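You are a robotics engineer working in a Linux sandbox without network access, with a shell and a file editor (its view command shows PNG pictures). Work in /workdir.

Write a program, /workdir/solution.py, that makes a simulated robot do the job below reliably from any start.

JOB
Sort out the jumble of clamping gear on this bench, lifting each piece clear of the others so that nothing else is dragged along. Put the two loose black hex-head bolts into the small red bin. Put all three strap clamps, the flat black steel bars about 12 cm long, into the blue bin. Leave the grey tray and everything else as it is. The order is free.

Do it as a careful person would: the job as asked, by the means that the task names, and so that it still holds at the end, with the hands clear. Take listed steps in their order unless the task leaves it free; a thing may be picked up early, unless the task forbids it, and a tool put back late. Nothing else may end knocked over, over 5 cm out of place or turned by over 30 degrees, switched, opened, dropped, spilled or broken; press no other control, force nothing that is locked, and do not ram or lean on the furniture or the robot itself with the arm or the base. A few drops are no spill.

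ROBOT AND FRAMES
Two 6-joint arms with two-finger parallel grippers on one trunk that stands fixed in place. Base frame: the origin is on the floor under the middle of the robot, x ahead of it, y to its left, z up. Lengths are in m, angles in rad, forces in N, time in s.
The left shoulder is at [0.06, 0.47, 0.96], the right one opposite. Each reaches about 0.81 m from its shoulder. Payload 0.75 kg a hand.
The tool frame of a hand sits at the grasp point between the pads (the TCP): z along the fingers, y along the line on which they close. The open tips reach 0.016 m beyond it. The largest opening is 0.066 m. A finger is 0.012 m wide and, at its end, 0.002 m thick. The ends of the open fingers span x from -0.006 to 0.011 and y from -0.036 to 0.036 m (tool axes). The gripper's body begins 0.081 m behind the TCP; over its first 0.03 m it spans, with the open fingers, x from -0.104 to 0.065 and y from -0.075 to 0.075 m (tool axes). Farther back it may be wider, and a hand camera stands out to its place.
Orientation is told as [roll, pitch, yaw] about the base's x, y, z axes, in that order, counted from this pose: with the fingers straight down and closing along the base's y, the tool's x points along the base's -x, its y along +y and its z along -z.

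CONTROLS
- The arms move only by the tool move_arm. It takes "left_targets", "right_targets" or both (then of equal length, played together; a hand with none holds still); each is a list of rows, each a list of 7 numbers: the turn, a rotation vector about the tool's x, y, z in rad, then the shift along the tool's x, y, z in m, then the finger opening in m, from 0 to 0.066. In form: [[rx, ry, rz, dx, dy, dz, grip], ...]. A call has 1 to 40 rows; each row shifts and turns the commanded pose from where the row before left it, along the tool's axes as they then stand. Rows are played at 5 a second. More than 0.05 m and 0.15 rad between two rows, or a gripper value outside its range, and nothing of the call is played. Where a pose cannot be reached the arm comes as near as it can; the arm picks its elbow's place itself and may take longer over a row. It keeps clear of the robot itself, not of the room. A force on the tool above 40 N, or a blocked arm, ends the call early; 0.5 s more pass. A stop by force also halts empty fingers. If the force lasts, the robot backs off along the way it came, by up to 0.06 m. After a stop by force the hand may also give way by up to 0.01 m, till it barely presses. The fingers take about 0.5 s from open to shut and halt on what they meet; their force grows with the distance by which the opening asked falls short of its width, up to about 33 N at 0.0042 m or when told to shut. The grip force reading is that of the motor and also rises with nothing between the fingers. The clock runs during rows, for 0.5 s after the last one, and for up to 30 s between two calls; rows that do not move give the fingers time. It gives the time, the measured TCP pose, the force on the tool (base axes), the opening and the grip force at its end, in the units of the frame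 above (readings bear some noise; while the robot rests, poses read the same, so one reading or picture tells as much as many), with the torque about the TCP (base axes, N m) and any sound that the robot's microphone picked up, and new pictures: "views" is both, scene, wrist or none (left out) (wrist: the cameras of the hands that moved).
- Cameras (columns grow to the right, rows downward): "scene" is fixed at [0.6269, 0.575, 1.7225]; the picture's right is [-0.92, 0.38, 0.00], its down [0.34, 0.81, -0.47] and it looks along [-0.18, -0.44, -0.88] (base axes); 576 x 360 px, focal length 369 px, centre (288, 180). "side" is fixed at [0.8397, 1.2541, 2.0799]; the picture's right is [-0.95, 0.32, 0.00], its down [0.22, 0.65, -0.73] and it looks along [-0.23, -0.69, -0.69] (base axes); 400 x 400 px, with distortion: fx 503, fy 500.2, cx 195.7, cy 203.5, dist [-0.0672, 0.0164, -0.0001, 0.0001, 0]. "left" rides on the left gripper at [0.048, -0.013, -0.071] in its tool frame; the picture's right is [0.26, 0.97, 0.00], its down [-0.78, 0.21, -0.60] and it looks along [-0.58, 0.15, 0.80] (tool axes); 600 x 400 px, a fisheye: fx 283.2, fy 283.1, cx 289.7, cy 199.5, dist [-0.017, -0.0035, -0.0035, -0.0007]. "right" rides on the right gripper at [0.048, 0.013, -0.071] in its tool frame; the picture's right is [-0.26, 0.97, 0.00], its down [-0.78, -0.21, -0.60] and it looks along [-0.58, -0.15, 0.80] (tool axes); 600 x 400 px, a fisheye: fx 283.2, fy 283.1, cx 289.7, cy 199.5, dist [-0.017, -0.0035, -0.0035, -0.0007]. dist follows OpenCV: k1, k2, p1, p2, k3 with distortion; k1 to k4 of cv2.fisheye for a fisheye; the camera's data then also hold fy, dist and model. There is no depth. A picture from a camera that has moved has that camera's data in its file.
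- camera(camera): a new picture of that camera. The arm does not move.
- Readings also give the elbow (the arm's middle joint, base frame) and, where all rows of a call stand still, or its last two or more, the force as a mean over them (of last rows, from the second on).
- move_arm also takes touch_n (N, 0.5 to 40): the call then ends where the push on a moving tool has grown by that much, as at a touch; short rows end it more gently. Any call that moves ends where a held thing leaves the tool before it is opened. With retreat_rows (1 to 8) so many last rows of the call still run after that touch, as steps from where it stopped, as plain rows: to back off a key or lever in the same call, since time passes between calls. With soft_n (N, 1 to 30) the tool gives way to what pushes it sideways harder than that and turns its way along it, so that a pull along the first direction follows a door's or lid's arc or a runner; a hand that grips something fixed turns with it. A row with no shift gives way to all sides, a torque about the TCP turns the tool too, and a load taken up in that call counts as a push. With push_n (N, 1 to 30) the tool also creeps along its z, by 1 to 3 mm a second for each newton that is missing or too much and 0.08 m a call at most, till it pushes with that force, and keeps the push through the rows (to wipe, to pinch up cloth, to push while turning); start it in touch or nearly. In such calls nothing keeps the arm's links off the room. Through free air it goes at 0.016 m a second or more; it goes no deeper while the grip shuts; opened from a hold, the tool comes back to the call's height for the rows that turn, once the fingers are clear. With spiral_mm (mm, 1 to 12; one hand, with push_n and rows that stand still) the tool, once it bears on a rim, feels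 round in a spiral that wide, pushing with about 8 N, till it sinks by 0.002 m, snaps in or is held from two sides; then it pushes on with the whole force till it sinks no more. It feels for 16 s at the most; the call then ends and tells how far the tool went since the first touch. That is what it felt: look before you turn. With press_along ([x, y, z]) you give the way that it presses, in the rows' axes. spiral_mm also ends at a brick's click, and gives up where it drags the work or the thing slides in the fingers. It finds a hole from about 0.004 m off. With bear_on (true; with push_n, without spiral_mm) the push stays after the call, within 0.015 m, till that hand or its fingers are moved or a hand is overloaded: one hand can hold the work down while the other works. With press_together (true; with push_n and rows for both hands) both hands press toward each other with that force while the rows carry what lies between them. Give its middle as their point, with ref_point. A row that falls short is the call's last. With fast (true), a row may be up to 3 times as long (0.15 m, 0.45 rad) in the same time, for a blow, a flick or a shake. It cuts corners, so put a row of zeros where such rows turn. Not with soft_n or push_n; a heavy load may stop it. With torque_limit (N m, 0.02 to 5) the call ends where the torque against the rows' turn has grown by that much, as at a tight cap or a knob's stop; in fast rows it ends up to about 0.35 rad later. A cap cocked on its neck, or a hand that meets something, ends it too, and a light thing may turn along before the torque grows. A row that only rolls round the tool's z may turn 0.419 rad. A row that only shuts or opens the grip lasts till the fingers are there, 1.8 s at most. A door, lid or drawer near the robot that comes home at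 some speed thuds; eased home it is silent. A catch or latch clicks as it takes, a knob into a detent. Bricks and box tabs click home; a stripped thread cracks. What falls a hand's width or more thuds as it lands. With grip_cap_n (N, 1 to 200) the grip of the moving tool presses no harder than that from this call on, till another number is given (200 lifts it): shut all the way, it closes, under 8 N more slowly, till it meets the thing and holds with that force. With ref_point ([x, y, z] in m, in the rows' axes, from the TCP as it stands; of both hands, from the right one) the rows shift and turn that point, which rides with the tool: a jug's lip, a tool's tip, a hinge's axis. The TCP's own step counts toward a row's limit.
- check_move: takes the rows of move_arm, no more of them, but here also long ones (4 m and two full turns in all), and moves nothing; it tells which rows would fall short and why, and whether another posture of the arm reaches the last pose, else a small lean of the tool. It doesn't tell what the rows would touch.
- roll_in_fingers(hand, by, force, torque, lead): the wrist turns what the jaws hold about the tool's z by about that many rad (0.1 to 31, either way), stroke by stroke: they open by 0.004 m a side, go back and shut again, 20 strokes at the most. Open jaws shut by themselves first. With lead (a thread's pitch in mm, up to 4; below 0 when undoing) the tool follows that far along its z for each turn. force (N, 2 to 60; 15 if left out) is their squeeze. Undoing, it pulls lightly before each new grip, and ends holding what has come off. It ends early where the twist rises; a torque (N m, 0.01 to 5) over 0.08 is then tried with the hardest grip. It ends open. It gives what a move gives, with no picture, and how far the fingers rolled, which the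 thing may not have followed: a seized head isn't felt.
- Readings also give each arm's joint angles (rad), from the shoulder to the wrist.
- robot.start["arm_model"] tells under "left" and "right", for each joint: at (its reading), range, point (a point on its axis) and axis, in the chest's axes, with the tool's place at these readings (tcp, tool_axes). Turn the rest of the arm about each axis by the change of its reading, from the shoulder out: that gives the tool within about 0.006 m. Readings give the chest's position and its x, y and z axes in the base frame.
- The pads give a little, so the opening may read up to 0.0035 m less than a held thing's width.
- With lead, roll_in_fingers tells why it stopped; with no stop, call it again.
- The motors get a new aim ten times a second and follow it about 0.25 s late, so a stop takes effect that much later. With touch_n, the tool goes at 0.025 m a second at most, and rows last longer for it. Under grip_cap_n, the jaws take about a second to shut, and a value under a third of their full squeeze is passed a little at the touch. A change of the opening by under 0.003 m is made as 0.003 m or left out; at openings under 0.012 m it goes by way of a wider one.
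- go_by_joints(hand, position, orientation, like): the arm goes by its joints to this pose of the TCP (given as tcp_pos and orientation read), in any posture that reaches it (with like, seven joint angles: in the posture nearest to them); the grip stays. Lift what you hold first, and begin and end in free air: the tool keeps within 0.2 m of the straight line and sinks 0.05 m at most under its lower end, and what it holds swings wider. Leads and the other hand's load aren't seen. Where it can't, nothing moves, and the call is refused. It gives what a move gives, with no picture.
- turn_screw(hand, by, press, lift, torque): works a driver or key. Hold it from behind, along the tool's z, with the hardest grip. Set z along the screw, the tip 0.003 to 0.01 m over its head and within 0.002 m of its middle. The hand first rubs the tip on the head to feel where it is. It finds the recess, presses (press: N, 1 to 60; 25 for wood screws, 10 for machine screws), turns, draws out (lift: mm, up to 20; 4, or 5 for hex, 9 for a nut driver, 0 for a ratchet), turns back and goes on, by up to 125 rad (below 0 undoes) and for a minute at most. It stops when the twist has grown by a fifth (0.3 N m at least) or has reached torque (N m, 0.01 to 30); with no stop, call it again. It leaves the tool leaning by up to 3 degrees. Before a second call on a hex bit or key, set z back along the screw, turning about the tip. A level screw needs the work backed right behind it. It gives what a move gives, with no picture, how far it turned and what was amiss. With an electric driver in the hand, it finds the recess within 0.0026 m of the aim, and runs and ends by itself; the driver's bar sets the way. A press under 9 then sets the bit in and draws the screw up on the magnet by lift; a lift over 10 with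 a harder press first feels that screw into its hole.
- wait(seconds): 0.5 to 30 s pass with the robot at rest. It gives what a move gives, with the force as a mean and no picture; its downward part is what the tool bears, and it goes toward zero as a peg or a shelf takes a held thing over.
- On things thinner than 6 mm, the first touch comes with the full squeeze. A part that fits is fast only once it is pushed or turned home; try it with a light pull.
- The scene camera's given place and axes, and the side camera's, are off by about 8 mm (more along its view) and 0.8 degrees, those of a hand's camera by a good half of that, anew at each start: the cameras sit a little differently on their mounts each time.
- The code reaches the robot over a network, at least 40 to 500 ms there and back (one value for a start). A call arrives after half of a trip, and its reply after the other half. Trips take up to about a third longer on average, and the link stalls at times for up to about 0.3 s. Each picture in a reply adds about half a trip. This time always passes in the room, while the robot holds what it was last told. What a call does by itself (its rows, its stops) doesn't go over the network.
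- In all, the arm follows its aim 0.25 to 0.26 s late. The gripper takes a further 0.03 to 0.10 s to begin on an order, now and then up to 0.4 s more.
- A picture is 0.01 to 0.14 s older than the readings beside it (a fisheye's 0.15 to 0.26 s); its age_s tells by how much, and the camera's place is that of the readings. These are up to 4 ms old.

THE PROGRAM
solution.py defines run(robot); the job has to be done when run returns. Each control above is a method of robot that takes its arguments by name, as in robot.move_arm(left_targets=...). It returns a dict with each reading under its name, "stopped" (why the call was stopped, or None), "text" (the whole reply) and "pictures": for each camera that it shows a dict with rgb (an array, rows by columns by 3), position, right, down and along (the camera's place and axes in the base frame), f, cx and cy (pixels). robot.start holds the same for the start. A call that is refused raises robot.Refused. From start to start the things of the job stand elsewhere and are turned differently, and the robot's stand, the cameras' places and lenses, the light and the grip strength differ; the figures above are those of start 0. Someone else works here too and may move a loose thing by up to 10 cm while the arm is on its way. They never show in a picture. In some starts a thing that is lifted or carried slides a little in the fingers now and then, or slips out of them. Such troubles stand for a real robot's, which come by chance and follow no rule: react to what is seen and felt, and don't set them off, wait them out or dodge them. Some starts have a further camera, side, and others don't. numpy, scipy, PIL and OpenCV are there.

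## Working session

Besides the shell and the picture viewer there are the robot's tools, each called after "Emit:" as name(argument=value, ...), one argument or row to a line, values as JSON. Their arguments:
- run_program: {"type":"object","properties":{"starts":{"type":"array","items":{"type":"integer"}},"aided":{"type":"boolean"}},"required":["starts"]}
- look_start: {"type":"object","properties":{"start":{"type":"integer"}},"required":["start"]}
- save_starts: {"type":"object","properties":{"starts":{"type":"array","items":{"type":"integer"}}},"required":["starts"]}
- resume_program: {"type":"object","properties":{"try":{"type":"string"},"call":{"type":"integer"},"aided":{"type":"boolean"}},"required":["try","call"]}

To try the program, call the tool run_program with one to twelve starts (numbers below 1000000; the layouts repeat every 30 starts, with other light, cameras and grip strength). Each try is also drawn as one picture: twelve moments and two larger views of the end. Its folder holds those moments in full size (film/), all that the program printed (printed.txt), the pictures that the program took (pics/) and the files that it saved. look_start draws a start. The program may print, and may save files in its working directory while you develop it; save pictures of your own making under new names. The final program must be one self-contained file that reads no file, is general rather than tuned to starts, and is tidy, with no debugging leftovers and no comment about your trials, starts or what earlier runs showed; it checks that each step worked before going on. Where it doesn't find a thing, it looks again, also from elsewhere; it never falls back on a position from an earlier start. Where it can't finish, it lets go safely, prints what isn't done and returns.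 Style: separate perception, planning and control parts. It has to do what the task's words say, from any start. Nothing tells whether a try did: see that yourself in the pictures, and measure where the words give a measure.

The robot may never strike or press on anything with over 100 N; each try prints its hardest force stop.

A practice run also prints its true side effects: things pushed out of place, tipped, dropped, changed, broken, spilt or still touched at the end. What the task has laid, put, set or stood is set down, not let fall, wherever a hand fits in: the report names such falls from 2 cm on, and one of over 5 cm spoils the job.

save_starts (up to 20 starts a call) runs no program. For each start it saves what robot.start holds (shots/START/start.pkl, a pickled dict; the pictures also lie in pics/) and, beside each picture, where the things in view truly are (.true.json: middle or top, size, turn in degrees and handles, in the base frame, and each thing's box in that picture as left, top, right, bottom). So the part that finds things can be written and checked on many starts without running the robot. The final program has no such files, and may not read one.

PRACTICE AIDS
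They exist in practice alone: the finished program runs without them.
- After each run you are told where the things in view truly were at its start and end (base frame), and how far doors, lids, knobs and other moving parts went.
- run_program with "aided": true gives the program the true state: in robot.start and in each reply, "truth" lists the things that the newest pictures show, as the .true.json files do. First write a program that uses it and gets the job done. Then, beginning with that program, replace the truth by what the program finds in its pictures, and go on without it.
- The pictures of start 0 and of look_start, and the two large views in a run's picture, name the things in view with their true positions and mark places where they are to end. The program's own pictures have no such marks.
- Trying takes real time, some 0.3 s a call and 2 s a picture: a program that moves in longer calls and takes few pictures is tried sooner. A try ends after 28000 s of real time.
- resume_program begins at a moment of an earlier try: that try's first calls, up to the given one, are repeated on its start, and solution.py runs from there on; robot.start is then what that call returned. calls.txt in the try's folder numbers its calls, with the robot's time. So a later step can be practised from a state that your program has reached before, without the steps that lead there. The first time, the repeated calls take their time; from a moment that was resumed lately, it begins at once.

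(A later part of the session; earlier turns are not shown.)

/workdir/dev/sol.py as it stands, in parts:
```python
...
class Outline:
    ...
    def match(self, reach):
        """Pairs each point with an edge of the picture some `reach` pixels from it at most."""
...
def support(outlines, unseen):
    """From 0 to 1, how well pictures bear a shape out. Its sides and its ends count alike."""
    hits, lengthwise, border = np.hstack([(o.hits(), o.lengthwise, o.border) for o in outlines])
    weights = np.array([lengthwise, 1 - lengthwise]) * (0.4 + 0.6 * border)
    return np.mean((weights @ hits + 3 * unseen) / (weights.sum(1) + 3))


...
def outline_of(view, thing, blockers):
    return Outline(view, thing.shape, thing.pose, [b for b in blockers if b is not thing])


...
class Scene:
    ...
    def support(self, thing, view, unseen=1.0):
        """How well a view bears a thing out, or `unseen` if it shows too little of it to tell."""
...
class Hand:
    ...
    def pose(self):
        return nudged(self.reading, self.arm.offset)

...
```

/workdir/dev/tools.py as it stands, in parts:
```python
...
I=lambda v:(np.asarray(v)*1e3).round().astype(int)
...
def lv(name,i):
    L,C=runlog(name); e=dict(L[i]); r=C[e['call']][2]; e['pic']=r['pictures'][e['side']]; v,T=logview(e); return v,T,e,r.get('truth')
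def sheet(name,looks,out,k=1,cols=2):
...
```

```bash
cd /workdir && cat src/50_scene.py src/90_job.py; cat dev/tools.py
```

```text
# --------------------------------------------------------------------------------------
# Perception: the scene, kept up to date picture by picture
# --------------------------------------------------------------------------------------

FOUND_SPREADS = {OVERHEAD: level_spread(0.03, 0.05), CONTAINER: level_spread(0.03, 0.1),
                 PIECE: level_spread(0.003, 0.05)}
BORNE_OUT, BELIED = 0.55, 0.38  # a picture's support that confirms a thing's place, or refutes it
PLAINLY_THERE = 0.63  # the score with which one picture is enough to give a thing another place
SLANTS = (0.0, 0.2, -0.2, 0.45, -0.45, 0.68, -0.68)  # of a piece that has one end on something
END_FOR_END = make_pose((CLAMP.low[0] + CLAMP.high[0], 0, 0), about(2, np.pi))


def levelled(pose):
    """The upright pose on the bench under a pose."""
    return make_pose((*pose[:2, 3], BENCH_TOP), about(2, np.arctan2(pose[1, 0], pose[0, 0])))


def settled(shape, pose):
    """The pose in which a piece comes to rest when it is let go just above the floor."""
    lie = max(shape.lies, key=lambda lie: lie[2, :3] @ pose[2, :3])
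    return levelled(pose @ inverse(lie)) @ lie


def facing(pose, other):
    """A container's pose, turned half round if that brings it nearer to another."""
    return pose @ make_pose(axes=about(2, np.pi * (pose[:3, 0] @ other[:3, 0] < 0)))


def spots_in(container, step):
    return spots_around(container.pose, container.shape.half - 0.012, step)


def top_of(thing):
    return carry(thing.pose, thing.shape.corners)[:, 2].max()


def lies_in(thing, container):
    if thing.pose is None or container.pose is None or container.shape.rank != CONTAINER:
        return False
    place = (inverse(container.pose) @ thing.pose)[:3, 3]
    room = (*container.shape.half - WALL, container.shape.height + 0.005)
    return bool((np.abs(place) < room).all())


def is_stowed(piece, container):
    """Whether a piece lies in a container without leaning on its rim."""
    return lies_in(piece, container) and top_of(piece) < top_of(container) + 0.018


class Camera(Thing):
    """A fixed camera with its newest view."""

    def __init__(self, name, picture):
        self.view, self.mount, self.spread = View(picture), np.eye(4), spread_of(0.008, 0.014)
        super().__init__(name, pose=self.view.pose)

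    def take(self, picture):
        self.view = View(picture)
        self.view.pose = self.pose @ self.mount


class HandCamera(Camera):
    """A camera that rides on a tool. Its pose is the true pose of that tool."""

    def __init__(self, side, picture, reading, width):
        super().__init__(side, picture)
        self.mount = find_mount(self.view, inverse(reading) @ self.view.pose, width)
        self.pose, self.reading, self.spread = reading, reading, spread_of(0.006, 0.05)
        self.view.pose = reading @ self.mount
        self.hide(finger_shape(width), np.eye(4))

    @property
    def offset(self):
        """The twist from the tool's reading to its true pose."""
        return twist_between(self.reading, self.pose)

    def hide(self, shape, pose):
        covered = self.view.cover(shape.solids, inverse(self.mount) @ pose, 4)
        self.view.clear = self.view.clear & ~covered

    def advance(self, picture, reading, width, load):
        """Takes a new view, and tells how much doubt the way to it has added."""
        shift, angle = gap_between(self.reading, reading)
        travel = min(shift + 0.1 * angle, 0.3)
        self.pose, self.reading = nudged(reading, self.offset), reading
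        self.view = View(picture)
        self.hide(finger_shape(width), np.eye(4))
        if load:
            self.view.pose = self.mount
            load.pose = find_in_fingers(self.view, load.shape, load.pose, -self.pose[2, :3])
            self.hide(load.shape, load.pose)
        self.view.pose = self.pose @ self.mount
        return spread_of(0.001 + 0.01 * travel, 0.005 + 0.06 * travel)


class Scene:
    """What is on the bench. A thing whose place is not known has no pose."""

    def __init__(self, cameras):
        self.beam, self.tray = Thing("tapping arm", BEAM), Thing("tray", TRAY)
        self.blue_bin, self.red_bin = Thing("blue bin", BLUE_BIN), Thing("red bin", RED_BIN)
        self.clamps = [Thing("strap clamp", CLAMP) for _ in range(3)]
        self.bolts = [Thing("bolt", BOLT) for _ in range(2)]
        self.containers = [self.tray, self.blue_bin, self.red_bin]
        self.fixtures, self.pieces = [self.beam] + self.containers, self.clamps + self.bolts
        self.cameras, self.recent = cameras, []
        self.estimate = Estimate(cameras + self.fixtures + self.pieces)
        for camera in cameras:
            self.estimate.loosen(camera, camera.spread)

    def known(self, but=None):
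        return [t for t in self.fixtures + self.pieces if t.pose is not None and t is not but]

    def presumed(self, but=None):
        """What is known, and the missing pieces that were last seen in a bin."""
        unseen = [Thing(piece.name, piece.shape, piece.last_seen)
                  for piece in self.pieces if piece.pose is None]
        return self.known(but) + [piece for piece in unseen
                                  if lies_in(piece, self.blue_bin) or lies_in(piece, self.red_bin)]

    def obstacles(self, but=None):
        """What is presumed to be on the bench, and the rest of the tapping arms."""
        return self.presumed(but) + [Thing(self.beam.name, shape, self.beam.pose @ pose)
                                     for shape, pose in BESIDE_BEAM if self.beam.pose is not None]

    def lose(self, thing):
        """Notes that a thing is gone from its place, with all that lay in it."""
        thing.contents = {piece: inverse(thing.pose) @ piece.pose
                          for piece in self.pieces if lies_in(piece, thing)}
        for lost in [thing, *thing.contents]:
            lost.last_seen, lost.pose = lost.pose, None
        self.recent = []

    def place(self, thing, pose):
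        """Notes where a thing has been found, with all that lay in it."""
        pose = facing(pose, thing.last_seen) if thing.contents else pose
        self.estimate.place(thing, pose, FOUND_SPREADS[thing.shape.rank])
        for piece, inside in thing.contents.items():
            self.place(piece, pose @ inside)

    def stir(self, place, distance=0.002):
        """Allows for the things around a place having been nudged about that far by a hand."""
        self.recent = []
        for thing in self.known(self.beam):
            if np.linalg.norm(thing.pose[:3, 3] - place) < 0.17:
                self.estimate.loosen(thing, level_spread(distance, distance / thing.shape.radius))

    def register(self, camera, things):
        """Sets a camera and some things right by the camera's newest view."""
        camera.view.pose = camera.pose @ camera.mount
        outlines = {thing: outline_of(camera.view, thing, self.known()) for thing in things}
        if sum(len(outline.points) for outline in outlines.values()) >= 20:
            guess = self.estimate.aim(camera, outlines.values())
            shown = [thing for thing in things if len(outlines[thing].points)]
            self.estimate.absorb(camera, guess, shown, self.known())

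    def register_afresh(self, saved, things):
        """Sets all cameras right, beginning from the estimate before the things were found."""
        poses = {thing: thing.pose for thing in things if thing.pose is not None}
        self.estimate.restore(saved)
        for thing, pose in poses.items():
            self.place(thing, pose)
        for camera in self.cameras:
            self.register(camera, self.known())
        for camera in self.cameras:
            camera.view.pose = camera.pose @ camera.mount

    def find_fixtures(self):
        """Looks for the missing large things in the newest views of all cameras."""
        saved, self.recent = self.estimate.saved(), [camera.view for camera in self.cameras]
        missing = [thing for thing in self.fixtures if thing.pose is None]
        for thing in missing:
            if thing in self.containers:
                thing.pose = self.vote(thing.shape)
                self.register_afresh(saved, missing)
        for thing in [thing for thing in missing if thing.pose is None] + missing:
            unfound = thing.pose is None
            centre, half = (WORK_AREA, WORK_HALF) if unfound else (thing.pose, (0.1, 0.1))
            search = Search(self.recent, thing.shape, centre[:3, 3], self.known(thing))
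            found = search.candidates(spots_around(centre, half, thing.shape.step))
            found.append((0.38 if unfound else search.judge(thing.pose)[0], thing.pose))
            thing.pose = max(found, key=lambda candidate: candidate[0])[1]
        self.register_afresh(saved, missing)
        self.recent = []

    def vote(self, shape):
        """The pose on which views agree best, although their cameras are not yet set right."""
        spots = spots_around(WORK_AREA, WORK_HALF, shape.step)
        loose = [self.estimate.doubt(camera)[3, 3] > 0.02 ** 2 for camera in self.cameras]
        searches = [Search([camera.view], shape, WORK_AREA[:3, 3], self.known())
                    for camera in self.cameras]
        lists = [search.candidates(spots, tilting) for search, tilting in zip(searches, loose)]

        def alike(a, b):
            twist = twist_between(a, b)
            return np.linalg.norm(twist[:3]) < 0.06 and (twist[5] + 0.25) % np.pi < 0.5

        def votes(pose):
            return sum(max((score ** 4 for score, other in found if alike(pose, other)), default=0)
                       for found in lists)

        tallies = [(votes(pose) + score ** 4 * (0.1 if tilting else 0.5), pose)
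                   for tilting, found in zip(loose, lists) for score, pose in found]
        tally, pose = max(tallies, key=lambda entry: entry[0], default=(0, None))
        return levelled(pose) if tally ** 0.25 > 0.55 else None

    def see(self, camera):
        """Takes in the newest view of a hand's camera, and follows what has been moved."""
        saved = self.estimate.saved()
        self.register(camera, self.known())
        doubted = [thing for thing in self.known(self.beam)
                   if self.support(thing, camera.view) < BORNE_OUT]
        if doubted:
            self.estimate.restore(saved)
            doubted += [piece for piece in self.pieces if any(lies_in(piece, t) for t in doubted)]
            self.register(camera, [thing for thing in self.known() if thing not in doubted])
            for thing in self.known():
                if thing in doubted and thing.pose is not None:
                    self.trace(thing, camera)
        for clamp in self.clamps:
            if clamp.pose is not None and self.support(clamp, camera.view, unseen=0.0):
                self.check_way_round(clamp, camera)
        self.recent = self.recent[-4:] + [camera.view]

    def check_way_round(self, clamp, camera):
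        """Turns a clamp's pose end for end if that fits better. Only a view of its side tells."""
        view, others = camera.view, self.known(clamp)
        if abs(unit(view.pose[:3, 3] - clamp.pose[:3, 3]) @ clamp.pose[:3, 1]) > 0.25:
            share, pose = fit_along(view, CLAMP, clamp.pose @ END_FOR_END, others)
            if share > fit_along(view, CLAMP, clamp.pose, others)[0] + 0.04:
                self.place(clamp, pose)
                self.register(camera, [clamp])

    def support(self, thing, view, unseen=1.0):
        """How well a view bears a thing out, or `unseen` if it shows too little of it to tell."""
        outline = outline_of(view, thing, self.known())
        distance = np.linalg.norm(view.pose[:3, 3] - thing.pose[:3, 3])
        least_share, most_distance = (0.45, 0.25) if thing in self.pieces else (0.25, 0.45)
        if outline.share_in_view < least_share or distance > most_distance:
            return unseen
        return support([outline.match(1.5)], 0.65)

    def trace(self, thing, camera):
        """Looks for a thing around the place where a view fails to show it."""
        view, shape = camera.view, thing.shape
        if self.support(thing, view) < BORNE_OUT:
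            search = Search([view], shape, thing.pose[:3, 3], self.presumed(thing))
            spots = spots_around(levelled(thing.pose), (0.12, 0.12), shape.step)
            for container in self.containers:
                if shape.rank == PIECE and lies_in(thing, container):
                    spots = spots_in(container, shape.step)
            found = search.candidates(spots, shape.rank == CONTAINER)
            merits = [score + 0.08 * within(pose, thing.pose, 0.02, 0.3) for score, pose in found]
            score, pose = found[np.argmax(merits)] if found else (0, None)
            moved = (max(merits, default=0) > PLAINLY_THERE
                     and score > search.judge(thing.pose)[0] + 0.1)
            if moved or self.support(thing, view) < BELIED:
                self.lose(thing)
            if moved and (shape.rank == PIECE or score > 0.7):
                self.place(thing, pose if shape.rank == PIECE else levelled(pose))
        if thing.pose is not None:
            self.register(camera, [thing])

    def areas_around(self, lead):
        """Spots where a piece may lie, area by area from a place on, and whether each has walls."""
        def remoteness(area):
            spots, walled = area
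            return np.linalg.norm(spots - lead, axis=1).min() - 0.015 * walled

        lead = np.r_[lead[:2], BENCH_TOP]
        areas = [(spots_in(t, BOLT.step), True) for t in self.containers if t.pose is not None]
        for centre in lead + box((0, -0.2, 0.2), (0, -0.2, 0.2), [0]):
            if (np.abs(centre - WORK_AREA[:3, 3])[:2] < WORK_HALF).all():
                areas.append((spots_around(make_pose(centre), (0.11, 0.11), BOLT.step), False))
        return sorted(areas, key=remoteness)

    def find_pieces(self, camera, spots, least, tilting):
        """Looks for the missing pieces in the recent views, taking the clearest first.

        Once the newest view belies what has been found, the older ones no longer count.
        """
        views = self.recent[::-1]
        for slant in SLANTS if tilting else SLANTS[:1]:
            for _ in self.pieces:
                missing = {piece.shape: piece for piece in self.pieces if piece.pose is None}
                found = [(0, None, None)]
                for shape, piece in missing.items():
                    search = Search(views, shape, spots.mean(0), self.known())
                    found += [(*entry, piece) for entry in search.candidates(spots, tilting, slant)]
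                score, pose, piece = max(found, key=lambda entry: entry[0])
                if score < least:
                    break
                self.place(piece, pose)
                self.trace(piece, camera)
                if piece.pose is None:
                    views = [camera.view]
# --------------------------------------------------------------------------------------
# The job
# --------------------------------------------------------------------------------------

MOST_STEPS = 120
MOST_SURVEYS = 6
MOST_PICKS = 8  # of one piece
MOST_DELIVERIES = 6  # after one pick


class Job:
    """Chooses what to do next. Each kind of step tells whether there was anything for it to do."""

    def __init__(self, robot):
        self.robot, pictures = robot, robot.start["pictures"]
        hands = [Hand(robot, side) for side in ("left", "right")]
        eyes = [HandCamera(hand.side, pictures[hand.side], hand.reading, hand.width)
                for hand in hands]
        self.fixed_cameras = [Camera(name, pictures[name])
                              for name in ("scene", "side") if name in pictures]
        self.scene = scene = Scene(self.fixed_cameras + eyes)
        self.workers = [Worker(hand, eye, scene) for hand, eye in zip(hands, eyes)]
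        self.active, self.set_back = self.workers[0], False
        self.targets = (dict.fromkeys(scene.clamps, scene.blue_bin)
                        | dict.fromkeys(scene.bolts, scene.red_bin))
        self.picks, self.searches = collections.Counter(), collections.Counter()
        self.failed = {piece: [] for piece in scene.pieces}
        self.surveys, self.viewpoints, self.deliveries, self.delivered = 0, [], 0, set()

    def undone(self):
        return [piece for piece, target in self.targets.items() if not is_stowed(piece, target)]

    def to_follow(self, piece):
        return sum(other.shape is piece.shape and other is not piece for other in self.undone())

    def workers_near(self, place):
        """Both arms, with the nearer one first. The one at work has a head start."""
        return sorted(self.workers, key=lambda worker: (np.linalg.norm(worker.arm.shoulder - place)
                                                        - 0.15 * (worker is self.active)))

    def call_out(self, worker):
        """Gives the room over the bench to one arm."""
        for other in self.workers:
            if other is not worker:
                other.park()
        self.active = worker
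        return worker

    def find_fixtures(self):
        self.scene.find_fixtures()
        for worker in self.workers:
            worker.arm.offset = worker.camera.offset

    def unfold(self):
        """Brings out an arm that is folded back, once it is known where the chucks hang."""
        for worker in self.workers:
            if worker.is_folded and self.scene.beam.pose is not None:
                self.call_out(worker).unfold()
                return True
        return False

    def survey(self):
        """Looks for missing large things with all cameras, then again from other places."""
        if all(thing.pose is not None for thing in self.scene.fixtures):
            self.surveys = 0
            return False
        if self.surveys >= (1 if self.active.hand.load else MOST_SURVEYS):
            return False
        self.surveys += 1
        if self.surveys == 2:
            self.call_out(self.active).park()
        elif self.surveys > 2:
            worker = self.call_out(self.workers[self.surveys % 2])
            half = shifted(WORK_AREA, (0, np.copysign(0.25, worker.arm.shoulder[1]), 0))
            worker.face(spots_around(half, (0.25, 0.25), 0.08), self.viewpoints)
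        for camera in self.fixed_cameras:
            camera.take(self.robot.camera(camera=camera.name)["pictures"][camera.name])
        for worker in self.workers:
            worker.take_picture()
        self.find_fixtures()
        return True

    def seek(self, thorough):
        """Looks for a missing piece: at first near where it should be, and later all around."""
        for piece in self.scene.pieces:
            lead = self.scene.tray.pose if piece.last_seen is None else piece.last_seen
            if piece.pose is None and lead is not None and self.searches[piece] <= thorough:
                self.searches[piece] += 1
                areas = self.scene.areas_around(lead[:3, 3])
                everywhere = thorough and piece not in self.delivered
                for spots, walled in areas if everywhere else areas[:2]:
                    if self.search_area(piece, spots, 0.5 if walled else 0.56):
                        self.searches[piece] = 0
                        break
                return True
        return False

    def search_area(self, piece, spots, least_score):
        """Looks at an area from several places, and tells whether the piece was found."""
        near, other = self.workers_near(spots.mean(0))
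        if np.linalg.norm(other.arm.shoulder - spots.mean(0)) > 0.7:
            other = near
        viewpoints = []
        for worker in (near, near, near, other):
            if self.call_out(worker).face(spots[::len(spots) // 40], viewpoints):
                worker.look()
                if len(viewpoints) > 1:
                    tilting = len(viewpoints) > 2
                    self.scene.find_pieces(worker.camera, spots, least_score, tilting)
            if piece.pose is not None:
                return True
        return False

    def choose(self):
        """The piece to take next, with its arm and grasp: high ones first, then far ones."""
        pieces = [piece for piece in self.undone() if piece.pose is not None
                  and self.targets[piece].pose is not None and self.picks[piece] < MOST_PICKS]
        for choice, layer in itertools.product((0, 1), from_the_top(pieces)):
            options = []
            for piece in layer:
                target, obstacles = self.targets[piece], self.scene.obstacles(piece)
                worker = self.workers_near(target.pose[:3, 3])[choice]
                grasp = plan_grasp(worker.arm, worker.hand.joints, piece, target, obstacles,
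                                   self.to_follow(piece), self.failed[piece])
                if grasp:
                    reach = np.linalg.norm(piece.pose[:3, 3] - worker.arm.shoulder)
                    order = (max(grasp.cost, TIGHT), bool(grasp.ease_out),
                             -reach if piece.shape.heavy else grasp.cost)
                    options.append((order, worker, piece, grasp))
            if options:
                return min(options, key=lambda option: option[0])[1:]
        return None

    def pick(self):
        if not (chosen := self.choose()):
            return False
        worker, piece, grasp = chosen
        self.picks[piece] += 1
        self.deliveries = 0
        self.delivered.discard(piece)
        self.failed[piece].append(grasp)
        self.call_out(worker).take(piece, grasp)
        self.failed[piece].clear()
        if grasp.ease_out and self.picks[piece] <= MOST_PICKS // 2:
            worker.ease_out(grasp.ease_out)
        else:
            worker.lift()
        return True

    def unload(self):
        """Brings the held piece into its bin; failing that, back into the tray or just down."""
        worker, load = self.active, self.active.hand.load
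        if not load:
            return False
        self.deliveries += 1
        if self.deliveries <= MOST_DELIVERIES:
            worker.deliver(self.targets[load.piece], self.to_follow(load.piece))
            self.delivered.add(load.piece)
            worker.check_on(load.piece)
        elif self.deliveries == MOST_DELIVERIES + 1:
            worker.deliver(self.scene.tray, 0)
        else:
            worker.put_down_here()
        return True

    def recover(self):
        if not self.set_back:
            return False
        self.scene.stir(self.active.hand.pose[:3, 3], 0.005)
        self.active.get_clear()
        self.set_back = False
        return True

    def withdraw(self):
        self.call_out(self.active).park()
        return False

    def repeat(self, steps, most):
        """Again and again, takes the first of the steps that has anything to do."""
        for _ in range(most):
            try:
                if not any(step() for step in steps):
                    return
            except Exception as setback:  # also a refused call, or a fit or plan that broke down
                print(f"{type(setback).__name__}: {setback}")
                self.set_back = True

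    def run(self):
        self.find_fixtures()
        self.repeat([self.recover, self.unfold, self.survey, self.unload, lambda: self.seek(False),
                     self.pick, lambda: self.seek(True)], MOST_STEPS)
        self.repeat([self.recover, self.unload, self.withdraw], 3 * MOST_DELIVERIES)
        for piece in self.undone():
            print(f"Not done: a {piece.name} is not seen in the {self.targets[piece].name}.")


def run(robot):
    Job(robot).run()
import sys; sys.path.insert(0,'/workdir/dev')
from mont import *; from truth import *; from sol import *
SECOND_BEAM=BESIDE_BEAM[0][1]
def true_pose(t):
    n=t['name']; c=np.array(t['centre']); R=turn([0,0,np.radians(t.get('yaw',0))])
    if 'tray' in n: return TRAY,make_pose([*c[:2],BENCH_TOP],R)
    if n=='reject bin': return RED_BIN,make_pose([*c[:2],BENCH_TOP],R@turn([0,0,np.pi/2]))
    if n=='parts bin': return BLUE_BIN,make_pose([*c[:2],BENCH_TOP],R@turn([0,0,np.pi/2]))
    if 'strap' in n: return CLAMP,make_pose(c+R@[.0025,0,-.0025],R@turn([0,0,np.pi]))
    if 'bolt' in n: return BOLT,make_pose(c+R@[-.007,0,-.0003],R@turn([0,.08,0]))
    return None,None
def true_things(T):
    out=[]
    for t in T:
        sh,p=true_pose(t)
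        if sh is not None: out.append(Thing(t['name'],sh,p))
        if sh is TRAY:
            c=p[:3,3]
            out.append(Thing('beam',BEAM,make_pose(c+[.385,.39,0],turn([0,0,np.arctan2(-.487,-.276)]))@make_pose([.6,0,0])))
    return out
def draw(view,things,k=1.5,blockers=None):
    im=cv2.resize(view.rgb[...,::-1],None,fx=k,fy=k,interpolation=cv2.INTER_CUBIC)
    cs,_=cv2.findContours(view.clear.astype(np.uint8),cv2.RETR_LIST,cv2.CHAIN_APPROX_SIMPLE)
    cv2.polylines(im,[((c+.5)*k).astype(np.int32) for c in cs],True,(255,255,0),1)
    for t in things:
        o=outline_of(view,t,blockers or things).match(1.5)
        for p,h in zip(o.pixels,o.hits()): cv2.circle(im,tuple(((p+.5)*k-.5).round().astype(int)),1,(0,255,0) if h>.5 else (255,0,255),-1)
    return im
def read_pose(r,side): return make_pose(r[side+'_tcp_pos'],Rotation.from_euler('xyz',r[side+'_orientation']).as_matrix()@FINGERS_DOWN)
SH={'report tray':TRAY,'reject bin':RED_BIN,'parts bin':BLUE_BIN,'strap clamp':CLAMP,'long hex bolt':BOLT,'tapping arm':BEAM,'beam':BEAM,'tray':TRAY,'red bin':RED_BIN,'blue bin':BLUE_BIN,'bolt':BOLT}
def logview(e):
    v=View(e['pic']); v.pose=e['pose']@e['mount']; m=inverse(e['mount'])
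    v.clear=v.lens_area&~v.cover(finger_shape(e['width']).solids,m,4)
    if e['load']: v.clear&=~v.cover(SH[e['load'][0]].solids,m@e['load'][1],6)
    return v,[Thing(n,SH[n],p) for n,p in e['things'] if n not in('bench','beam')]
def log(name): return pickle.load(open(f'/workdir/runs/{name}/log.pkl','rb'))
I=lambda v:(np.asarray(v)*1e3).round().astype(int)
np.set_printoptions(linewidth=200,suppress=True,precision=3)
def regview(s,c):
    pose,m=pickle.load(open('/workdir/dev/reg.pkl','rb'))[s,c]; v=View(start(s)['pictures'][c]); v.pose=pose
    if v.fisheye: v.clear=v.lens_area&~v.cover(finger_shape(.0659).solids,inverse(m),4)
    return v
def crop(v,T,k=4,size=(400,300),blockers=None):
    im=draw(v,T,k,blockers); c=v.pixels(carry(inverse(v.pose),T[0].pose[None,:3,3]))[0]*k
    return cv2.getRectSubPix(im,size,(float(c[0]),float(c[1])))
import functools,glob
@functools.lru_cache(2)
def runlog(name):
    d=sorted(glob.glob(f'/workdir/runs/{name}'))[-1]; return pickle.load(open(d+'/log.pkl','rb'))
def lv(name,i):
    L,C=runlog(name); e=dict(L[i]); r=C[e['call']][2]; e['pic']=r['pictures'][e['side']]; v,T=logview(e); return v,T,e,r.get('truth')
def sheet(name,looks,out,k=1,cols=2):
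    ims=[]
    for i in looks:
        v,T,e,_=lv(name,i); im=draw(v,T,k)
        if e['load']:
            v.clear=v.lens_area&~v.cover(finger_shape(e['width']).solids,inverse(e['mount']),4)
            for p in Outline(v,SH[e['load'][0]],e['pose']@e['load'][1]).match(1.5).pixels: cv2.circle(im,tuple((p*k).round().astype(int)),2,(0,255,255),-1)
        cv2.putText(im,str(i),(5,25),0,.8,(0,255,255),2); ims.append(im)
    while len(ims)%cols: ims.append(0*ims[0])
    cv2.imwrite('/workdir/v/'+out,np.vstack([np.hstack(ims[i:i+cols]) for i in range(0,len(ims),cols)]))
def cmp(name,looks=None):
    L,C=runlog(name)
    for i in looks or range(len(L)):
        e=L[i]; A=true_things(C[e['call']][2]['truth']); out=[]
        for n,p in e['things']:
            c=[t for t in A if t.shape is SH[n]]
            if c:
                t=min(c,key=lambda t:gap_between(t.pose,p)[0]); q=facing(p,t.pose); d=twist_between(t.pose,q)
                if np.linalg.norm(d[:3])<.05: out.append('%s%s %d,%d,%d'%(n[:2],'*'*int(t.shape.rank==PIECE and (q!=p).any()),*I(d[[0,1,5]])))
        print(i,' | '.join(out))
def moves(name,thr=.003,skip=('arm','rag','drawer')):
    """true displacements between calls (aided runs)"""
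    L,C=runlog(name); last={}
    for i,(k,a,r) in enumerate(C):
        T=[t for t in r.get('truth',[]) if not any(s in t['name'] for s in skip)]
        for n in {t['name'] for t in T}:
            cur=[np.array(t['centre']) for t in T if t['name']==n]
            if 'bin' in n or 'tray' in n:
                if n in last and np.linalg.norm(cur[0]-last[n])>thr: print(' c%d'%i,k,n,I(cur[0]-last[n]))
                if n not in last or np.linalg.norm(cur[0]-last[n])>thr: last[n]=cur[0]
def beam_moves(name):
    L,C=runlog(name); last={}
    for i,(k,a,r) in enumerate(C):
        for t in r.get('truth',[]):
            if 'housing' in t['name']:
                c=np.array(t['centre']); n=t['name']
                if n in last and np.linalg.norm(c-last[n])>.0015: print(' c%d'%i,n[12:17],'beam',I(c-last[n]))
                last[n]=c
```

```bash
cd /workdir && export OMP_NUM_THREADS=1 && cp dev/safe_036.py solution.py && dev/build.sh dev/sol.py && PYTHONPATH=dev python3 -c "
from tools import *
sheet('040_start228',[0,1,2],'x.png')
for i in range(3):
    v,T,e,tr=lv('040_start228',i)
    for t in T:
        o=outline_of(v,t,T)
        print(i,t.name,I(t.pose[:3,3]),round(o.share_in_view,2),round(np.linalg.norm(v.pose[:3,3]-t.pose[:3,3]),3), round(support([o.match(1.5)],.65),2) if len(o.points) else None)
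print([ (t['name'],t['centre'],t.get('yaw')) for t in tr])
"; cat src/30_view.py src/35_search.py; grep -n "def plan_look" -A45 src/*.py
```

```text
# --------------------------------------------------------------------------------------
# Perception: pictures and edges
# --------------------------------------------------------------------------------------

DIRECTIONS = 12
FISHEYE_RADIUS = 298
END_ON = 0.94  # an edge that points at the eye more than this tells nothing
PLAIN_COLOUR = np.array([-0.057, 0.04])  # the usual blueness and redness of the bench and room


def sample(image, pixels):
    """The image's values at an array of (column, row) places."""
    flat = np.clip(pixels.reshape(-1, 2), -1e4, 1e4).astype(np.float32)
    padded = np.concatenate([flat, np.zeros((1024 - len(flat) % 1024, 2), np.float32)])
    values = cv2.remap(image, padded.reshape(-1, 1024, 2), None, cv2.INTER_LINEAR,
                       borderMode=cv2.BORDER_REPLICATE)
    values = values.reshape(len(padded), *image.shape[2:])[:len(flat)]
    return values.reshape(pixels.shape[:-1] + image.shape[2:])


def colour_layers(rgb):
    """Brightness, blueness and redness as logarithms, so that contrast ignores exposure.

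    The camera's own colour cast is taken out by how it shows the plain things.
    """
    r, g, b = cv2.split(cv2.GaussianBlur(np.asarray(rgb, np.float32), (0, 0), 0.7) + 12)
    brightness = np.log((r + g + b) / 3)
    colour = np.dstack([np.log(2 * b / (r + g)), np.log(2 * r / (g + b))]) * 0.7
    colour = cv2.GaussianBlur(colour, (0, 0), 0.7)
    plain = (colour.max(2) < 0.25) & (brightness > 3.4)
    if plain.any():
        colour += PLAIN_COLOUR - np.median(colour[plain], axis=0)
    return np.dstack([brightness, colour])


def tints_of(layers):
    """Measures of colour by which things stand out. Black steel is dark, or brown where lit."""
    brightness, blueness, redness = cv2.split(layers)
    coolness = cv2.GaussianBlur(blueness - redness, (0, 0), 1.2)
    return {"light": brightness, "dark": -brightness, "blue": 1.4 * blueness, "red": 1.4 * redness,
            "cool": coolness, "steel": -brightness - 5 * np.minimum(np.abs(coolness + 0.29), 0.38)}


def grain_of(layers, area):
    """For each pixel, the slope of the layers that mere noise gives."""
    level = np.exp(cv2.blur(layers[..., 0], (5, 5)))
    slopes = cv2.blur(np.gradient(layers, axis=1), (1, 3))
    return np.percentile((np.linalg.norm(slopes, axis=2) * level)[area], 35) / level


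def edge_distances(layers, grain, blur):
    """For each direction, how many pixels it is to an edge whose normal lies that way."""
    smooth = cv2.GaussianBlur(layers, (0, 0), blur)
    dx, dy = (cv2.Sobel(smooth, cv2.CV_32F, i, 1 - i) / 8 for i in (1, 0))
    strongest, gain = (dx ** 2 + dy ** 2).argmax(2)[..., None], 100 / np.maximum(grain, 0.01)
    dx, dy = (np.take_along_axis(d, strongest, 2)[..., 0] * gain for d in (dx, dy))
    edges = cv2.Canny(dx.astype(np.int16), dy.astype(np.int16), 130, 300, L2gradient=True) > 0
    way, maps = np.arctan2(dy, dx) / np.pi * DIRECTIONS, []
    for k in range(DIRECTIONS):
        off = np.abs((way - k + DIRECTIONS / 2) % DIRECTIONS - DIRECTIONS / 2)
        blank = ~(edges & (off < 1.1))
        maps.append(cv2.distanceTransform(blank.astype(np.uint8), cv2.DIST_L2, 3))
    return np.minimum(maps, 100.0)


def faces_in_front(corners):
    """The triangles around that part of a convex body which lies in front of the camera."""
    front, back = corners[corners[:, 2] > 0], corners[corners[:, 2] <= 0, None]
    if not len(front):
        return np.zeros((0, 3, 3))
    cuts = front + (back - front) * front[:, 2:] / (front[:, 2:] - back[..., 2:])
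    corners = np.vstack([front, *cuts])
    return corners[ConvexHull(corners, qhull_options="QJ").simplices]


class View:
    """One picture and its lens. Points are given in the camera's frame."""

    def __init__(self, picture):
        self.rgb = np.asarray(picture["rgb"], np.uint8)
        axes = np.array([picture["right"], picture["down"], picture["along"]], float).T
        self.given_pose = make_pose(picture["position"], Rotation.from_matrix(axes).as_matrix())
        self.pose = self.given_pose
        self.focal = np.array([picture["f"], picture.get("fy", picture["f"])])
        self.centre = np.array([picture["cx"], picture["cy"]])
        self.fisheye = picture.get("model") == "fisheye"
        self.dist = np.asarray(picture.get("dist", np.zeros(5)), float)
        rows, columns = self.rgb.shape[:2]
        self.grid = np.dstack(np.meshgrid(np.arange(columns), np.arange(rows)))
        self.lens_area = np.zeros((rows, columns), bool)
        self.lens_area[3:-3, 3:-3] = True
        if self.fisheye:
            self.lens_area &= np.linalg.norm(self.grid - self.centre, axis=2) < FISHEYE_RADIUS
        self.clear = self.lens_area
        self.layers = colour_layers(self.rgb)
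        self.grain = grain_of(self.layers, self.lens_area)
        self.edge_distances = edge_distances(self.layers, self.grain, 0.9 if self.fisheye else 0.4)
        self.tints = tints_of(self.layers)

    def pixels(self, points):
        k = self.dist
        if self.fisheye:
            off_axis = np.hypot(points[..., :1], points[..., 1:2]) + 1e-12
            angle = np.minimum(np.arctan2(off_axis, points[..., 2:]), 1.4)
            s = angle ** 2
            bent = angle * (1 + s * (k[0] + s * (k[1] + s * (k[2] + s * k[3]))))
            return points[..., :2] * (bent / off_axis) * self.focal + self.centre
        plane = points[..., :2] / np.maximum(points[..., 2:], 1e-3)
        s = np.minimum((plane ** 2).sum(-1, keepdims=True), 1.0)
        return plane * (1 + s * (k[0] + s * (k[1] + s * k[4]))) * self.focal + self.centre

    def cells(self, pixels):
        rows, columns = self.clear.shape
        return (np.clip(pixels[..., 1] + 0.5, 0, rows - 1).astype(int),
                np.clip(pixels[..., 0] + 0.5, 0, columns - 1).astype(int))

    def shows(self, pixels):
        return self.clear[self.cells(pixels)]

    def cover(self, solids, pose, margin=0):
        """The pixels that solids cover, their pose being given in the camera's frame."""
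        mask = np.zeros(self.clear.shape, np.uint8)
        steps = np.linspace(0, 1, 8, endpoint=False)[:, None]
        for solid in solids:
            faces = faces_in_front(carry(pose, solid.corners))[:, :, None]
            rims = self.pixels(faces + (np.roll(faces, -1, 1) - faces) * steps)
            for rim in np.clip(rims, -3000, 3000).round().astype(np.int32):
                cv2.fillPoly(mask, [rim.reshape(-1, 2)], 1)
        disc = cv2.getStructuringElement(cv2.MORPH_ELLIPSE, (2 * margin + 1,) * 2)
        return cv2.dilate(mask, disc) > 0

    def without(self, things):
        """The same view with the pixels of some things left out."""
        view = copy.copy(self)
        for thing in things:
            pose = inverse(self.pose) @ thing.pose
            view.clear = view.clear & ~self.cover(thing.shape.solids, pose, 2)
        return view

    def lines(self, points, tangents):
        """The pixels of edge points, and the edges' normals there."""
        pixels = self.pixels(points)
        return pixels, unit(self.pixels(points + 1e-3 * tangents) - pixels)[..., ::-1] * (-1, 1)

    def edge_gaps(self, pixels, normals):
        """How far it is from each pixel to an edge with that normal, and whether it is in view."""
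        way = np.round(np.arctan2(normals[..., 1], normals[..., 0]) / np.pi * DIRECTIONS)
        cells = self.cells(pixels)
        return self.edge_distances[(way.astype(int) % DIRECTIONS, *cells)], self.clear[cells]


class Outline:
    """The edge points of a shape that a view shows, given what stands in the way."""

    def __init__(self, view, shape, pose, others=()):
        self.view, self.tint, self.play = view, shape.tint, shape.play
        eye = view.pose[:3, 3]
        sight = unit(shape.points - carry(inverse(pose), eye[None]))
        slants = [(face * sight).sum(1) for face in shape.faces]
        first, second = slants[0] < 0, slants[1] < 0
        border = first != second
        kept = border | (shape.sharp & (np.maximum(*slants) < -0.12))
        kept &= np.abs((shape.tangents * sight).sum(1)) < END_ON
        points, facing = carry(pose, shape.points), kept.sum()
        kept &= view.shows(view.pixels(carry(inverse(view.pose), points)))
        for other, at, grown in [(shape, pose, -7e-4)] + [(o.shape, o.pose, 1e-3) for o in others]:
            index = np.flatnonzero(kept)
            local = carry(inverse(at), np.vstack([eye, points[index]]))
            for solid in other.solids:
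                kept[index[solid.hides(local[0], local[1:], grown)]] = False
        self.points, self.border = points[kept], border[kept]
        self.lengthwise = shape.lengthwise[kept]
        self.tinted = self.border & (shape.polarity[kept] > 0)
        self.share_in_view = kept.sum() / max(facing, 1)
        self.tangents = shape.tangents[kept] @ pose[:3, :3].T
        outward = (shape.faces[0] + shape.faces[1])[kept] @ pose[:3, :3].T
        across = unit(np.cross(self.tangents, self.points - eye))
        self.across = across * np.where((across * outward).sum(1, keepdims=True) < 0, -1, 1)

    def match(self, reach):
        """Pairs each point with an edge of the picture some `reach` pixels from it at most."""
        view = self.view
        to_camera = inverse(view.pose)
        here, ahead, beside = (view.pixels(carry(to_camera, self.points + 1e-4 * step))
                               for step in (0.0, self.tangents, self.across))
        along = unit(ahead - here)
        normal = along[:, ::-1] * [1, -1]
        scale = ((beside - here) * normal).sum(1) / 1e-4
        normal *= np.sign(scale)[:, None]
        self.pixels, self.normal, self.scale = here, normal, np.abs(scale) + 1e-9

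        steps = np.arange(-int(2.5 * reach) - 3, int(2.5 * reach) + 4)
        places = (here[:, None, None] + normal[:, None, None] * steps[:, None, None]
                  + along[:, None, None] * np.array([-1.5, 0, 1.5])[:, None])
        profile = sample(view.layers, places).mean(2)
        strength = np.linalg.norm(profile[:, :-2] - profile[:, 2:], axis=2) / 2
        left, mid, right = strength[:, :-2], strength[:, 1:-1], strength[:, 2:]
        faint = np.maximum(sample(view.grain, here)[:, None] * 3, 0.012)
        peak = (mid >= left) & (mid > right) & (mid > faint)
        quality = peak * mid / (mid + 0.04)
        if self.tint in view.tints:
            tint = sample(view.tints[self.tint], places).mean(2)
            expected = tint[:, 1:-3] - tint[:, 3:-1] > 0.5 * mid
            quality *= np.where(expected | ~self.tinted[:, None], 1.0, 0.3)
        sharpness = np.maximum(2 * mid - left - right, 1e-9)
        offsets = steps[2:-2] + peak * 0.5 * (right - left) / sharpness
        best = np.arange(len(here)), (quality * bell(offsets, reach)).argmax(1)
        self.offsets, self.quality = offsets[best], quality[best]
        self.weights = (self.quality / (1 + (self.offsets / reach) ** 2) ** 2
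                        / ((0.8 * reach / self.scale) ** 2 + 0.001 ** 2))
        return self

    def equations(self, origin):
        """How each point crosses its edge as the shape is nudged about origin."""
        return np.hstack([self.across, np.cross(self.points - origin, self.across)])

    def hits(self):
        """For each point, from 0 to 1, how well the picture bears it out."""
        near = bell(self.offsets, 0.9 + self.play * self.scale)
        return near * np.minimum(self.quality / 0.45, 1.0)


def support(outlines, unseen):
    """From 0 to 1, how well pictures bear a shape out. Its sides and its ends count alike."""
    hits, lengthwise, border = np.hstack([(o.hits(), o.lengthwise, o.border) for o in outlines])
    weights = np.array([lengthwise, 1 - lengthwise]) * (0.4 + 0.6 * border)
    return np.mean((weights @ hits + 3 * unseen) / (weights.sum(1) + 3))


def fit_pose(views, shape, pose, spread, others=(), reaches=(5, 3, 2, 1.5, 1.5)):
    """Pulls one shape onto the pictures' edges; spread is its doubt in the six ways to move."""
    start = pose
    stiffness = np.diag(np.asarray(spread, float) ** -2)
    for reach in reaches:
        firmness, pull = stiffness, -stiffness @ twist_between(start, pose)
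        for view in views:
            outline = Outline(view, shape, pose, others).match(reach)
            rows = outline.equations(pose[:3, 3])
            weighted = rows.T * outline.weights
            firmness = firmness + weighted @ rows
            pull += weighted @ (outline.offsets / outline.scale)
        pose = nudged(pose, np.linalg.solve(firmness, pull))
    return pose
# --------------------------------------------------------------------------------------
# Perception: searching pictures for a shape
# --------------------------------------------------------------------------------------

WORK_AREA = make_pose((0.53, 0.0, BENCH_TOP))
WORK_HALF = (0.33, 0.55)


def tint_map(view, tint, pixels_per_metre):
    """For each pixel, from 0 to 1, how well its colour suits a shape."""
    tints = view.tints
    vivid = np.maximum(tints["blue"], tints["red"])
    if tint == "steel":
        window = np.ones((int(0.07 * pixels_per_metre) | 1,) * 2, np.uint8)
        darkness = cv2.morphologyEx(tints[tint], cv2.MORPH_TOPHAT, window)
        return darkness * np.clip(6 - 10 * vivid, 0, 2.5)
    if tint == "light":
        lightness = tints[tint] - np.median(tints[tint][view.lens_area])
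        return 0.6 + lightness / 0.4 - 5 * (vivid - 0.15).clip(0)
    if tint == "grey":
        window = (int(0.25 * pixels_per_metre) | 1,) * 2
        coolness = np.where(vivid < 0.25, tints["cool"], np.median(tints["cool"]))
        measure = 0.3 + (coolness - cv2.blur(coolness, window)) / 0.06
    else:
        measure = (tints[tint] - 0.3) / 0.28
    return np.clip(measure, 0, 1)


def resting_poses(shape, spots, slant):
    """Every way in which a shape can rest at the spots, in turns that move its ends by a step."""
    yaws = np.arange(*shape.yaw_range, shape.step / shape.radius)
    places = make_pose(spots[:, None] * (1, 1, 0) + BENCH_TOP * UP, about(2, yaws))
    lies = make_pose(axes=about(1, slant)) @ shape.lies
    lies[:, 2, 3] += lowest(shape.lies, shape.corners) - lowest(lies, shape.corners)
    poses = (places[:, :, None] @ lies).reshape(-1, 4, 4)
    ends = carry(poses, shape.ends)
    return poses[(np.abs(ends[..., :2] - WORK_AREA[:2, 3]) < np.add(WORK_HALF, 0.2)).all((1, 2))]


def spots_around(pose, half, step):
    xs, ys = (np.linspace(-h, h, int(2 * h / step) + 2) for h in half)
    ys, xs, zs = combinations(ys, xs, [0.0])
    return carry(pose, np.c_[xs, ys, zs])


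def overlaps(shape, pose, thing):
    """Whether a shape would reach into a thing. Only a piece can lie inside a container."""
    pose = inverse(thing.pose) @ pose
    if shape.rank == PIECE:
        inner = np.linspace(0, shape.corners - 0.004 * np.sign(shape.corners), 25).reshape(-1, 3)
        return thing.shape.distance(carry(pose, inner), 0.001).min() < 0
    return (shape.rank == thing.shape.rank
            and thing.shape.envelope.distance(carry(pose, shape.points)).min() < -0.015)


class Search:
    """Finds the pose at which a shape agrees best with some views, among known things."""

    def __init__(self, views, shape, near, others):
        self.shape, self.others = shape, others
        covering = [thing for thing in others if thing.shape.rank <= shape.rank]
        self.views = [view.without(covering) for view in views]
        self.scales = [view.focal[0] / np.linalg.norm(view.pose[:3, 3] - near) for view in views]
        self.tints = [tint_map(view, shape.tint, scale) for view, scale in zip(views, self.scales)]
        self.random = np.random.default_rng(0)
        self.order = self.random.permutation(len(shape.points))

    def colour_scores(self, poses):
        points, total, count = carry(poses, self.shape.core), 0.4, 1.0
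        for view, tint in zip(self.views, self.tints):
            cells = view.cells(view.pixels(carry(inverse(view.pose), points.reshape(-1, 3))))
            shown = view.clear[cells].reshape(len(poses), -1)
            total += np.clip(tint[cells].reshape(shown.shape), 0, shown).sum(1)
            count += shown.sum(1)
        return total / count

    def outlines(self, view, poses, chosen):
        """Which of the chosen edge points show at each pose, and where in the picture.

        sides tells whether an edge's normal points out of the shape (1), into it (-1) or neither.
        """
        shape = self.shape
        points, tangents = shape.points[chosen], shape.tangents[chosen]
        eyes = np.einsum("ni,nij->nj", view.pose[:3, 3] - poses[:, :3, 3], poses[:, :3, :3])
        first, second = (eyes @ face[chosen].T > (face[chosen] * points).sum(1)
                         for face in shape.faces)
        kept = (first != second) | (first & shape.sharp[chosen])
        kept &= np.abs(unit(eyes) @ tangents.T) < END_ON
        to_camera = inverse(view.pose) @ poses
        turned = tangents @ to_camera[:, :3, :3].swapaxes(1, 2)
        pixels, normals = view.lines(carry(to_camera, points)[kept], turned[kept])
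        sides = ((first * 1.0 - second) * shape.polarity[chosen])[kept]
        return kept, pixels, normals, sides

    def outline_scores(self, poses, tolerance, samples=130):
        """How near edges lie to the outlines, and how well the colour falls off across them."""
        chosen, sums = self.order[:samples], np.zeros((4, 2 * len(poses)))
        groups = 2 * np.arange(len(poses))[:, None] + self.shape.lengthwise[chosen]
        for view, tint, scale in zip(self.views, self.tints, self.scales):
            kept, pixels, normals, sides = self.outlines(view, poses, chosen)
            gaps, shown = view.edge_gaps(pixels, normals)
            width = max(tolerance * scale, 1.2)
            outward = normals * sides[:, None] * (width + 1.5)
            blurred = cv2.blur(tint, (int(width),) * 2)
            fall = blurred[view.cells(pixels - outward)] - blurred[view.cells(pixels + outward)]
            counts = np.where(shown, 1.0, 0.2)
            terms = (shown * bell(gaps, width), shown * fall.clip(-0.5, 1),
                     counts, counts * sides ** 2)
            sums += [np.bincount(groups[kept], term, sums.shape[1]) for term in terms]
        return (sums[:2] / (sums[2:] + 2)).reshape(2, -1, 2).mean(2)

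    def distinct(self, poses, scores, count):
        """The best poses, leaving out those that are much like a better one."""
        order = np.argsort(-scores)[:2500]
        marks, kept = carry(poses[order], np.array([self.shape.low, self.shape.high])), []
        while len(order) and len(kept) < count:
            kept.append(order[0])
            apart = np.abs(marks - marks[0]).max((1, 2)) > 1.2 * self.shape.step
            order, marks = order[apart], marks[apart]
        return poses[kept]

    def has_room(self, poses):
        """For each pose of a piece, whether its middle line runs clear of the other things."""
        clear, line = np.ones(len(poses), bool), np.linspace(*0.82 * self.shape.ends, 16)
        for other in self.others if self.shape.rank == PIECE else ():
            points = carry(inverse(other.pose) @ poses[clear], line)
            clear[clear] = other.shape.distance(points, 0.003).min(-1) > 0.002
        return clear

    def rough_scores(self, poses, tolerance, samples):
        return np.concatenate([
            self.outline_scores(part, tolerance, samples).sum(0) * (0.4 + self.colour_scores(part))
            * self.has_room(part) for part in np.array_split(poses, len(poses) // 3000 + 1)])

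    def narrow_down(self, poses, count, tilting):
        """From poses that lie a step apart to a few that fit closely."""
        colours, step = self.colour_scores(poses), self.shape.step
        poses = poses[np.argsort(-colours)[:(colours > 0.5).sum() + 1]]
        if len(poses) > 8000:
            poses = poses[np.argsort(self.rough_scores(poses, 0.6 * step, 45))[-5000:]]
        angle = 0.8 / self.shape.radius
        scatter = np.array([1, 1, 1, angle, angle, angle] if tilting else [1, 1, 0, 0, 0, angle])
        for share, surplus in ((0.6, 10), (0.35, 4), (0.2, 2), (0.13, 1), (0.1, 1)):
            scores = self.rough_scores(poses, share * step, int(110 / share))
            best = self.distinct(poses, scores, surplus * count)
            twists = self.random.normal(size=(len(best), 35, 6)) * scatter * 0.7 * share * step
            poses = np.concatenate([best, nudged(best[:, None], twists).reshape(-1, 4, 4)])
        return best

    def judge(self, pose):
        """How well the views bear a pose out, and the largest share of the shape that one shows."""
        outlines = [Outline(view, self.shape, pose, self.others).match(1.5) for view in self.views]
        edges, contrast = self.outline_scores(pose[None], 0.001 + self.shape.play)[:, 0]
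        score = 0.5 * support(outlines, 0.3) + 0.25 * edges + 0.25 * contrast
        score *= min(0.4 + self.colour_scores(pose[None])[0], 1)
        return score, max(outline.share_in_view for outline in outlines)

    def candidates(self, spots, tilting=False, slant=0.0):
        """Scores and poses at which the shape may rest near the spots, best first."""
        shape, found = self.shape, []
        spread = (spread_of if tilting else level_spread)(0.004, 0.06)
        reaches = (4, 2.5, 1.5) if all(view.fisheye for view in self.views) else (2.5, 2, 1.5)
        for pose in self.narrow_down(resting_poses(shape, spots, slant), 8, tilting):
            pose = fit_pose(self.views, shape, pose, spread, self.others, reaches)
            score, share = self.judge(pose)
            if share > 0.35 and not any(overlaps(shape, pose, other) for other in self.others):
                found.append((score, pose))
        return sorted(found, key=lambda candidate: -candidate[0])


def fit_along(view, shape, pose, others):
    """The best fit of a piece slid a little along itself: the share borne out, and the pose."""
    fits = [fit_pose([view], shape, pose @ make_pose((slide, 0, 0)), level_spread(0.004, 0.06),
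                     others, (4, 2.5, 1.5)) for slide in np.linspace(-0.008, 0.008, 5)]
    shares = [Outline(view, shape, fit, others).match(1.5).hits().mean() for fit in fits]
    return max(shares), fits[np.argmax(shares)]


def find_in_fingers(view, shape, pose, down):
    """Where a held piece has slid or swung to. All is given in the tool's frame."""
    down, sideways = unit(down * (1, 0, 1)), (0, 1, 0)

    def unlikeliness(poses):
        ways = carry(poses, shape.ends) - carry(pose, shape.ends)
        return 4 * np.linalg.norm(ways, axis=-1).mean(-1) + 20 * (-ways.mean(-2) @ down).clip(0)

    *slides, swings = combinations(np.linspace(0, 0.018, 10), np.linspace(-0.006, 0.006, 5),
                                   (-0.001, 0, 0.001), np.linspace(-0.5, 0.5, 17))
    pivots = GRIP_POINT + np.transpose(slides) @ [down, np.cross(down, sideways), sideways]
    poses = make_pose(pivots, about(1, swings)) @ make_pose(-GRIP_POINT) @ pose
    scores = Search([view], shape, pose[:3, 3], []).outline_scores(poses, 0.001, 260)[0]
    guesses = [pose, *poses[np.argsort(unlikeliness(poses) - scores)[:40:5]]]
    spread = (0.003, 0.001, 0.003, 0.02, 0.04, 0.02)
    fits = [fit_pose([view], shape, guess, spread, reaches=(4, 2, 1.5)) for guess in guesses]
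    supports = [support([Outline(view, shape, fit).match(1.5)], 0.3) for fit in fits]
    return fits[np.argmax(supports - unlikeliness(np.array(fits)))]
src/64_route.py:196:def plan_look(arm, now, camera, spots, obstacles, earlier):
src/64_route.py-197-    """A posture from which the camera sees most of the spots anew, or None."""
src/64_route.py-198-    centre = spots.mean(0)
src/64_route.py-199-    bearing = np.arctan2(*(centre - arm.shoulder)[1::-1])
src/64_route.py-200-    swing, pitch, spin, distance = combinations(
src/64_route.py-201-        (-0.5, 0, 0.5), (0, 0.25, 0.5, 0.75), (-0.8, -0.4, 0, 0.4, 0.8), (0.19, 0.24, 0.3, 0.4))
src/64_route.py-202-    axes = about(2, bearing + swing) @ about(1, -pitch) @ about(2, spin) @ FINGERS_DOWN
src/64_route.py-203-    ahead = camera.mount[:3, 3] + distance[:, None] * BEST_SIGHT
src/64_route.py-204-    poses = make_pose(centre, axes) @ make_pose(-ahead)
src/64_route.py-205-    joints, points, eyes = arm.joints(poses), hand_points(FULL_OPENING), poses @ camera.mount
src/64_route.py-206-    shown = camera.view.shows(camera.view.pixels(carry(inverse(eyes), spots))).mean(1)
src/64_route.py-207-    costs = (arm.strain(joints) + 3 * crowding(arm.swept(joints, points[::3]), obstacles)
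src/64_route.py-208-             + 5 * (1 - shown + distance) + 2 * pitch ** 2 + 0.05 * np.abs(joints - now).sum(-1))
src/64_route.py-209-    for eye in earlier:
src/64_route.py-210-        costs += 3 * np.exp(-((eyes[:, :3, 3] - eye) ** 2).sum(1) / 0.08 ** 2)
src/64_route.py-211-    heights = carry(poses, points)[..., 2]
src/64_route.py-212-    costs[(heights.min(1) < CARRY_HEIGHTS[1]) | (heights.max(1) > CEILING)] = np.inf
src/64_route.py-213-    costs[joints[:, ELBOW] < 0.6] = np.inf
src/64_route.py-214-    for i in np.argsort(costs)[:6]:
src/64_route.py-215-        if (costs[i] < HOPELESS
src/64_route.py-216-                and plan_route(arm, now, joints[i], FULL_OPENING, obstacles)[0] < HOPELESS / 4):
src/64_route.py-217-            return joints[i]
src/64_route.py-218-    return NoneTraceback (most recent call last):
  File "<string>", line 2, in <module>
    from tools import *
  File "/workdir/dev/tools.py", line 2, in <module>
    from mont import *; from truth import *; from sol import *
    ^^^^^^^^^^^^^^^^^^
  File "/workdir/dev/mont.py", line 1, in <module>
    import cv2, numpy as np, sys
ModuleNotFoundError: No module named 'cv2'
```

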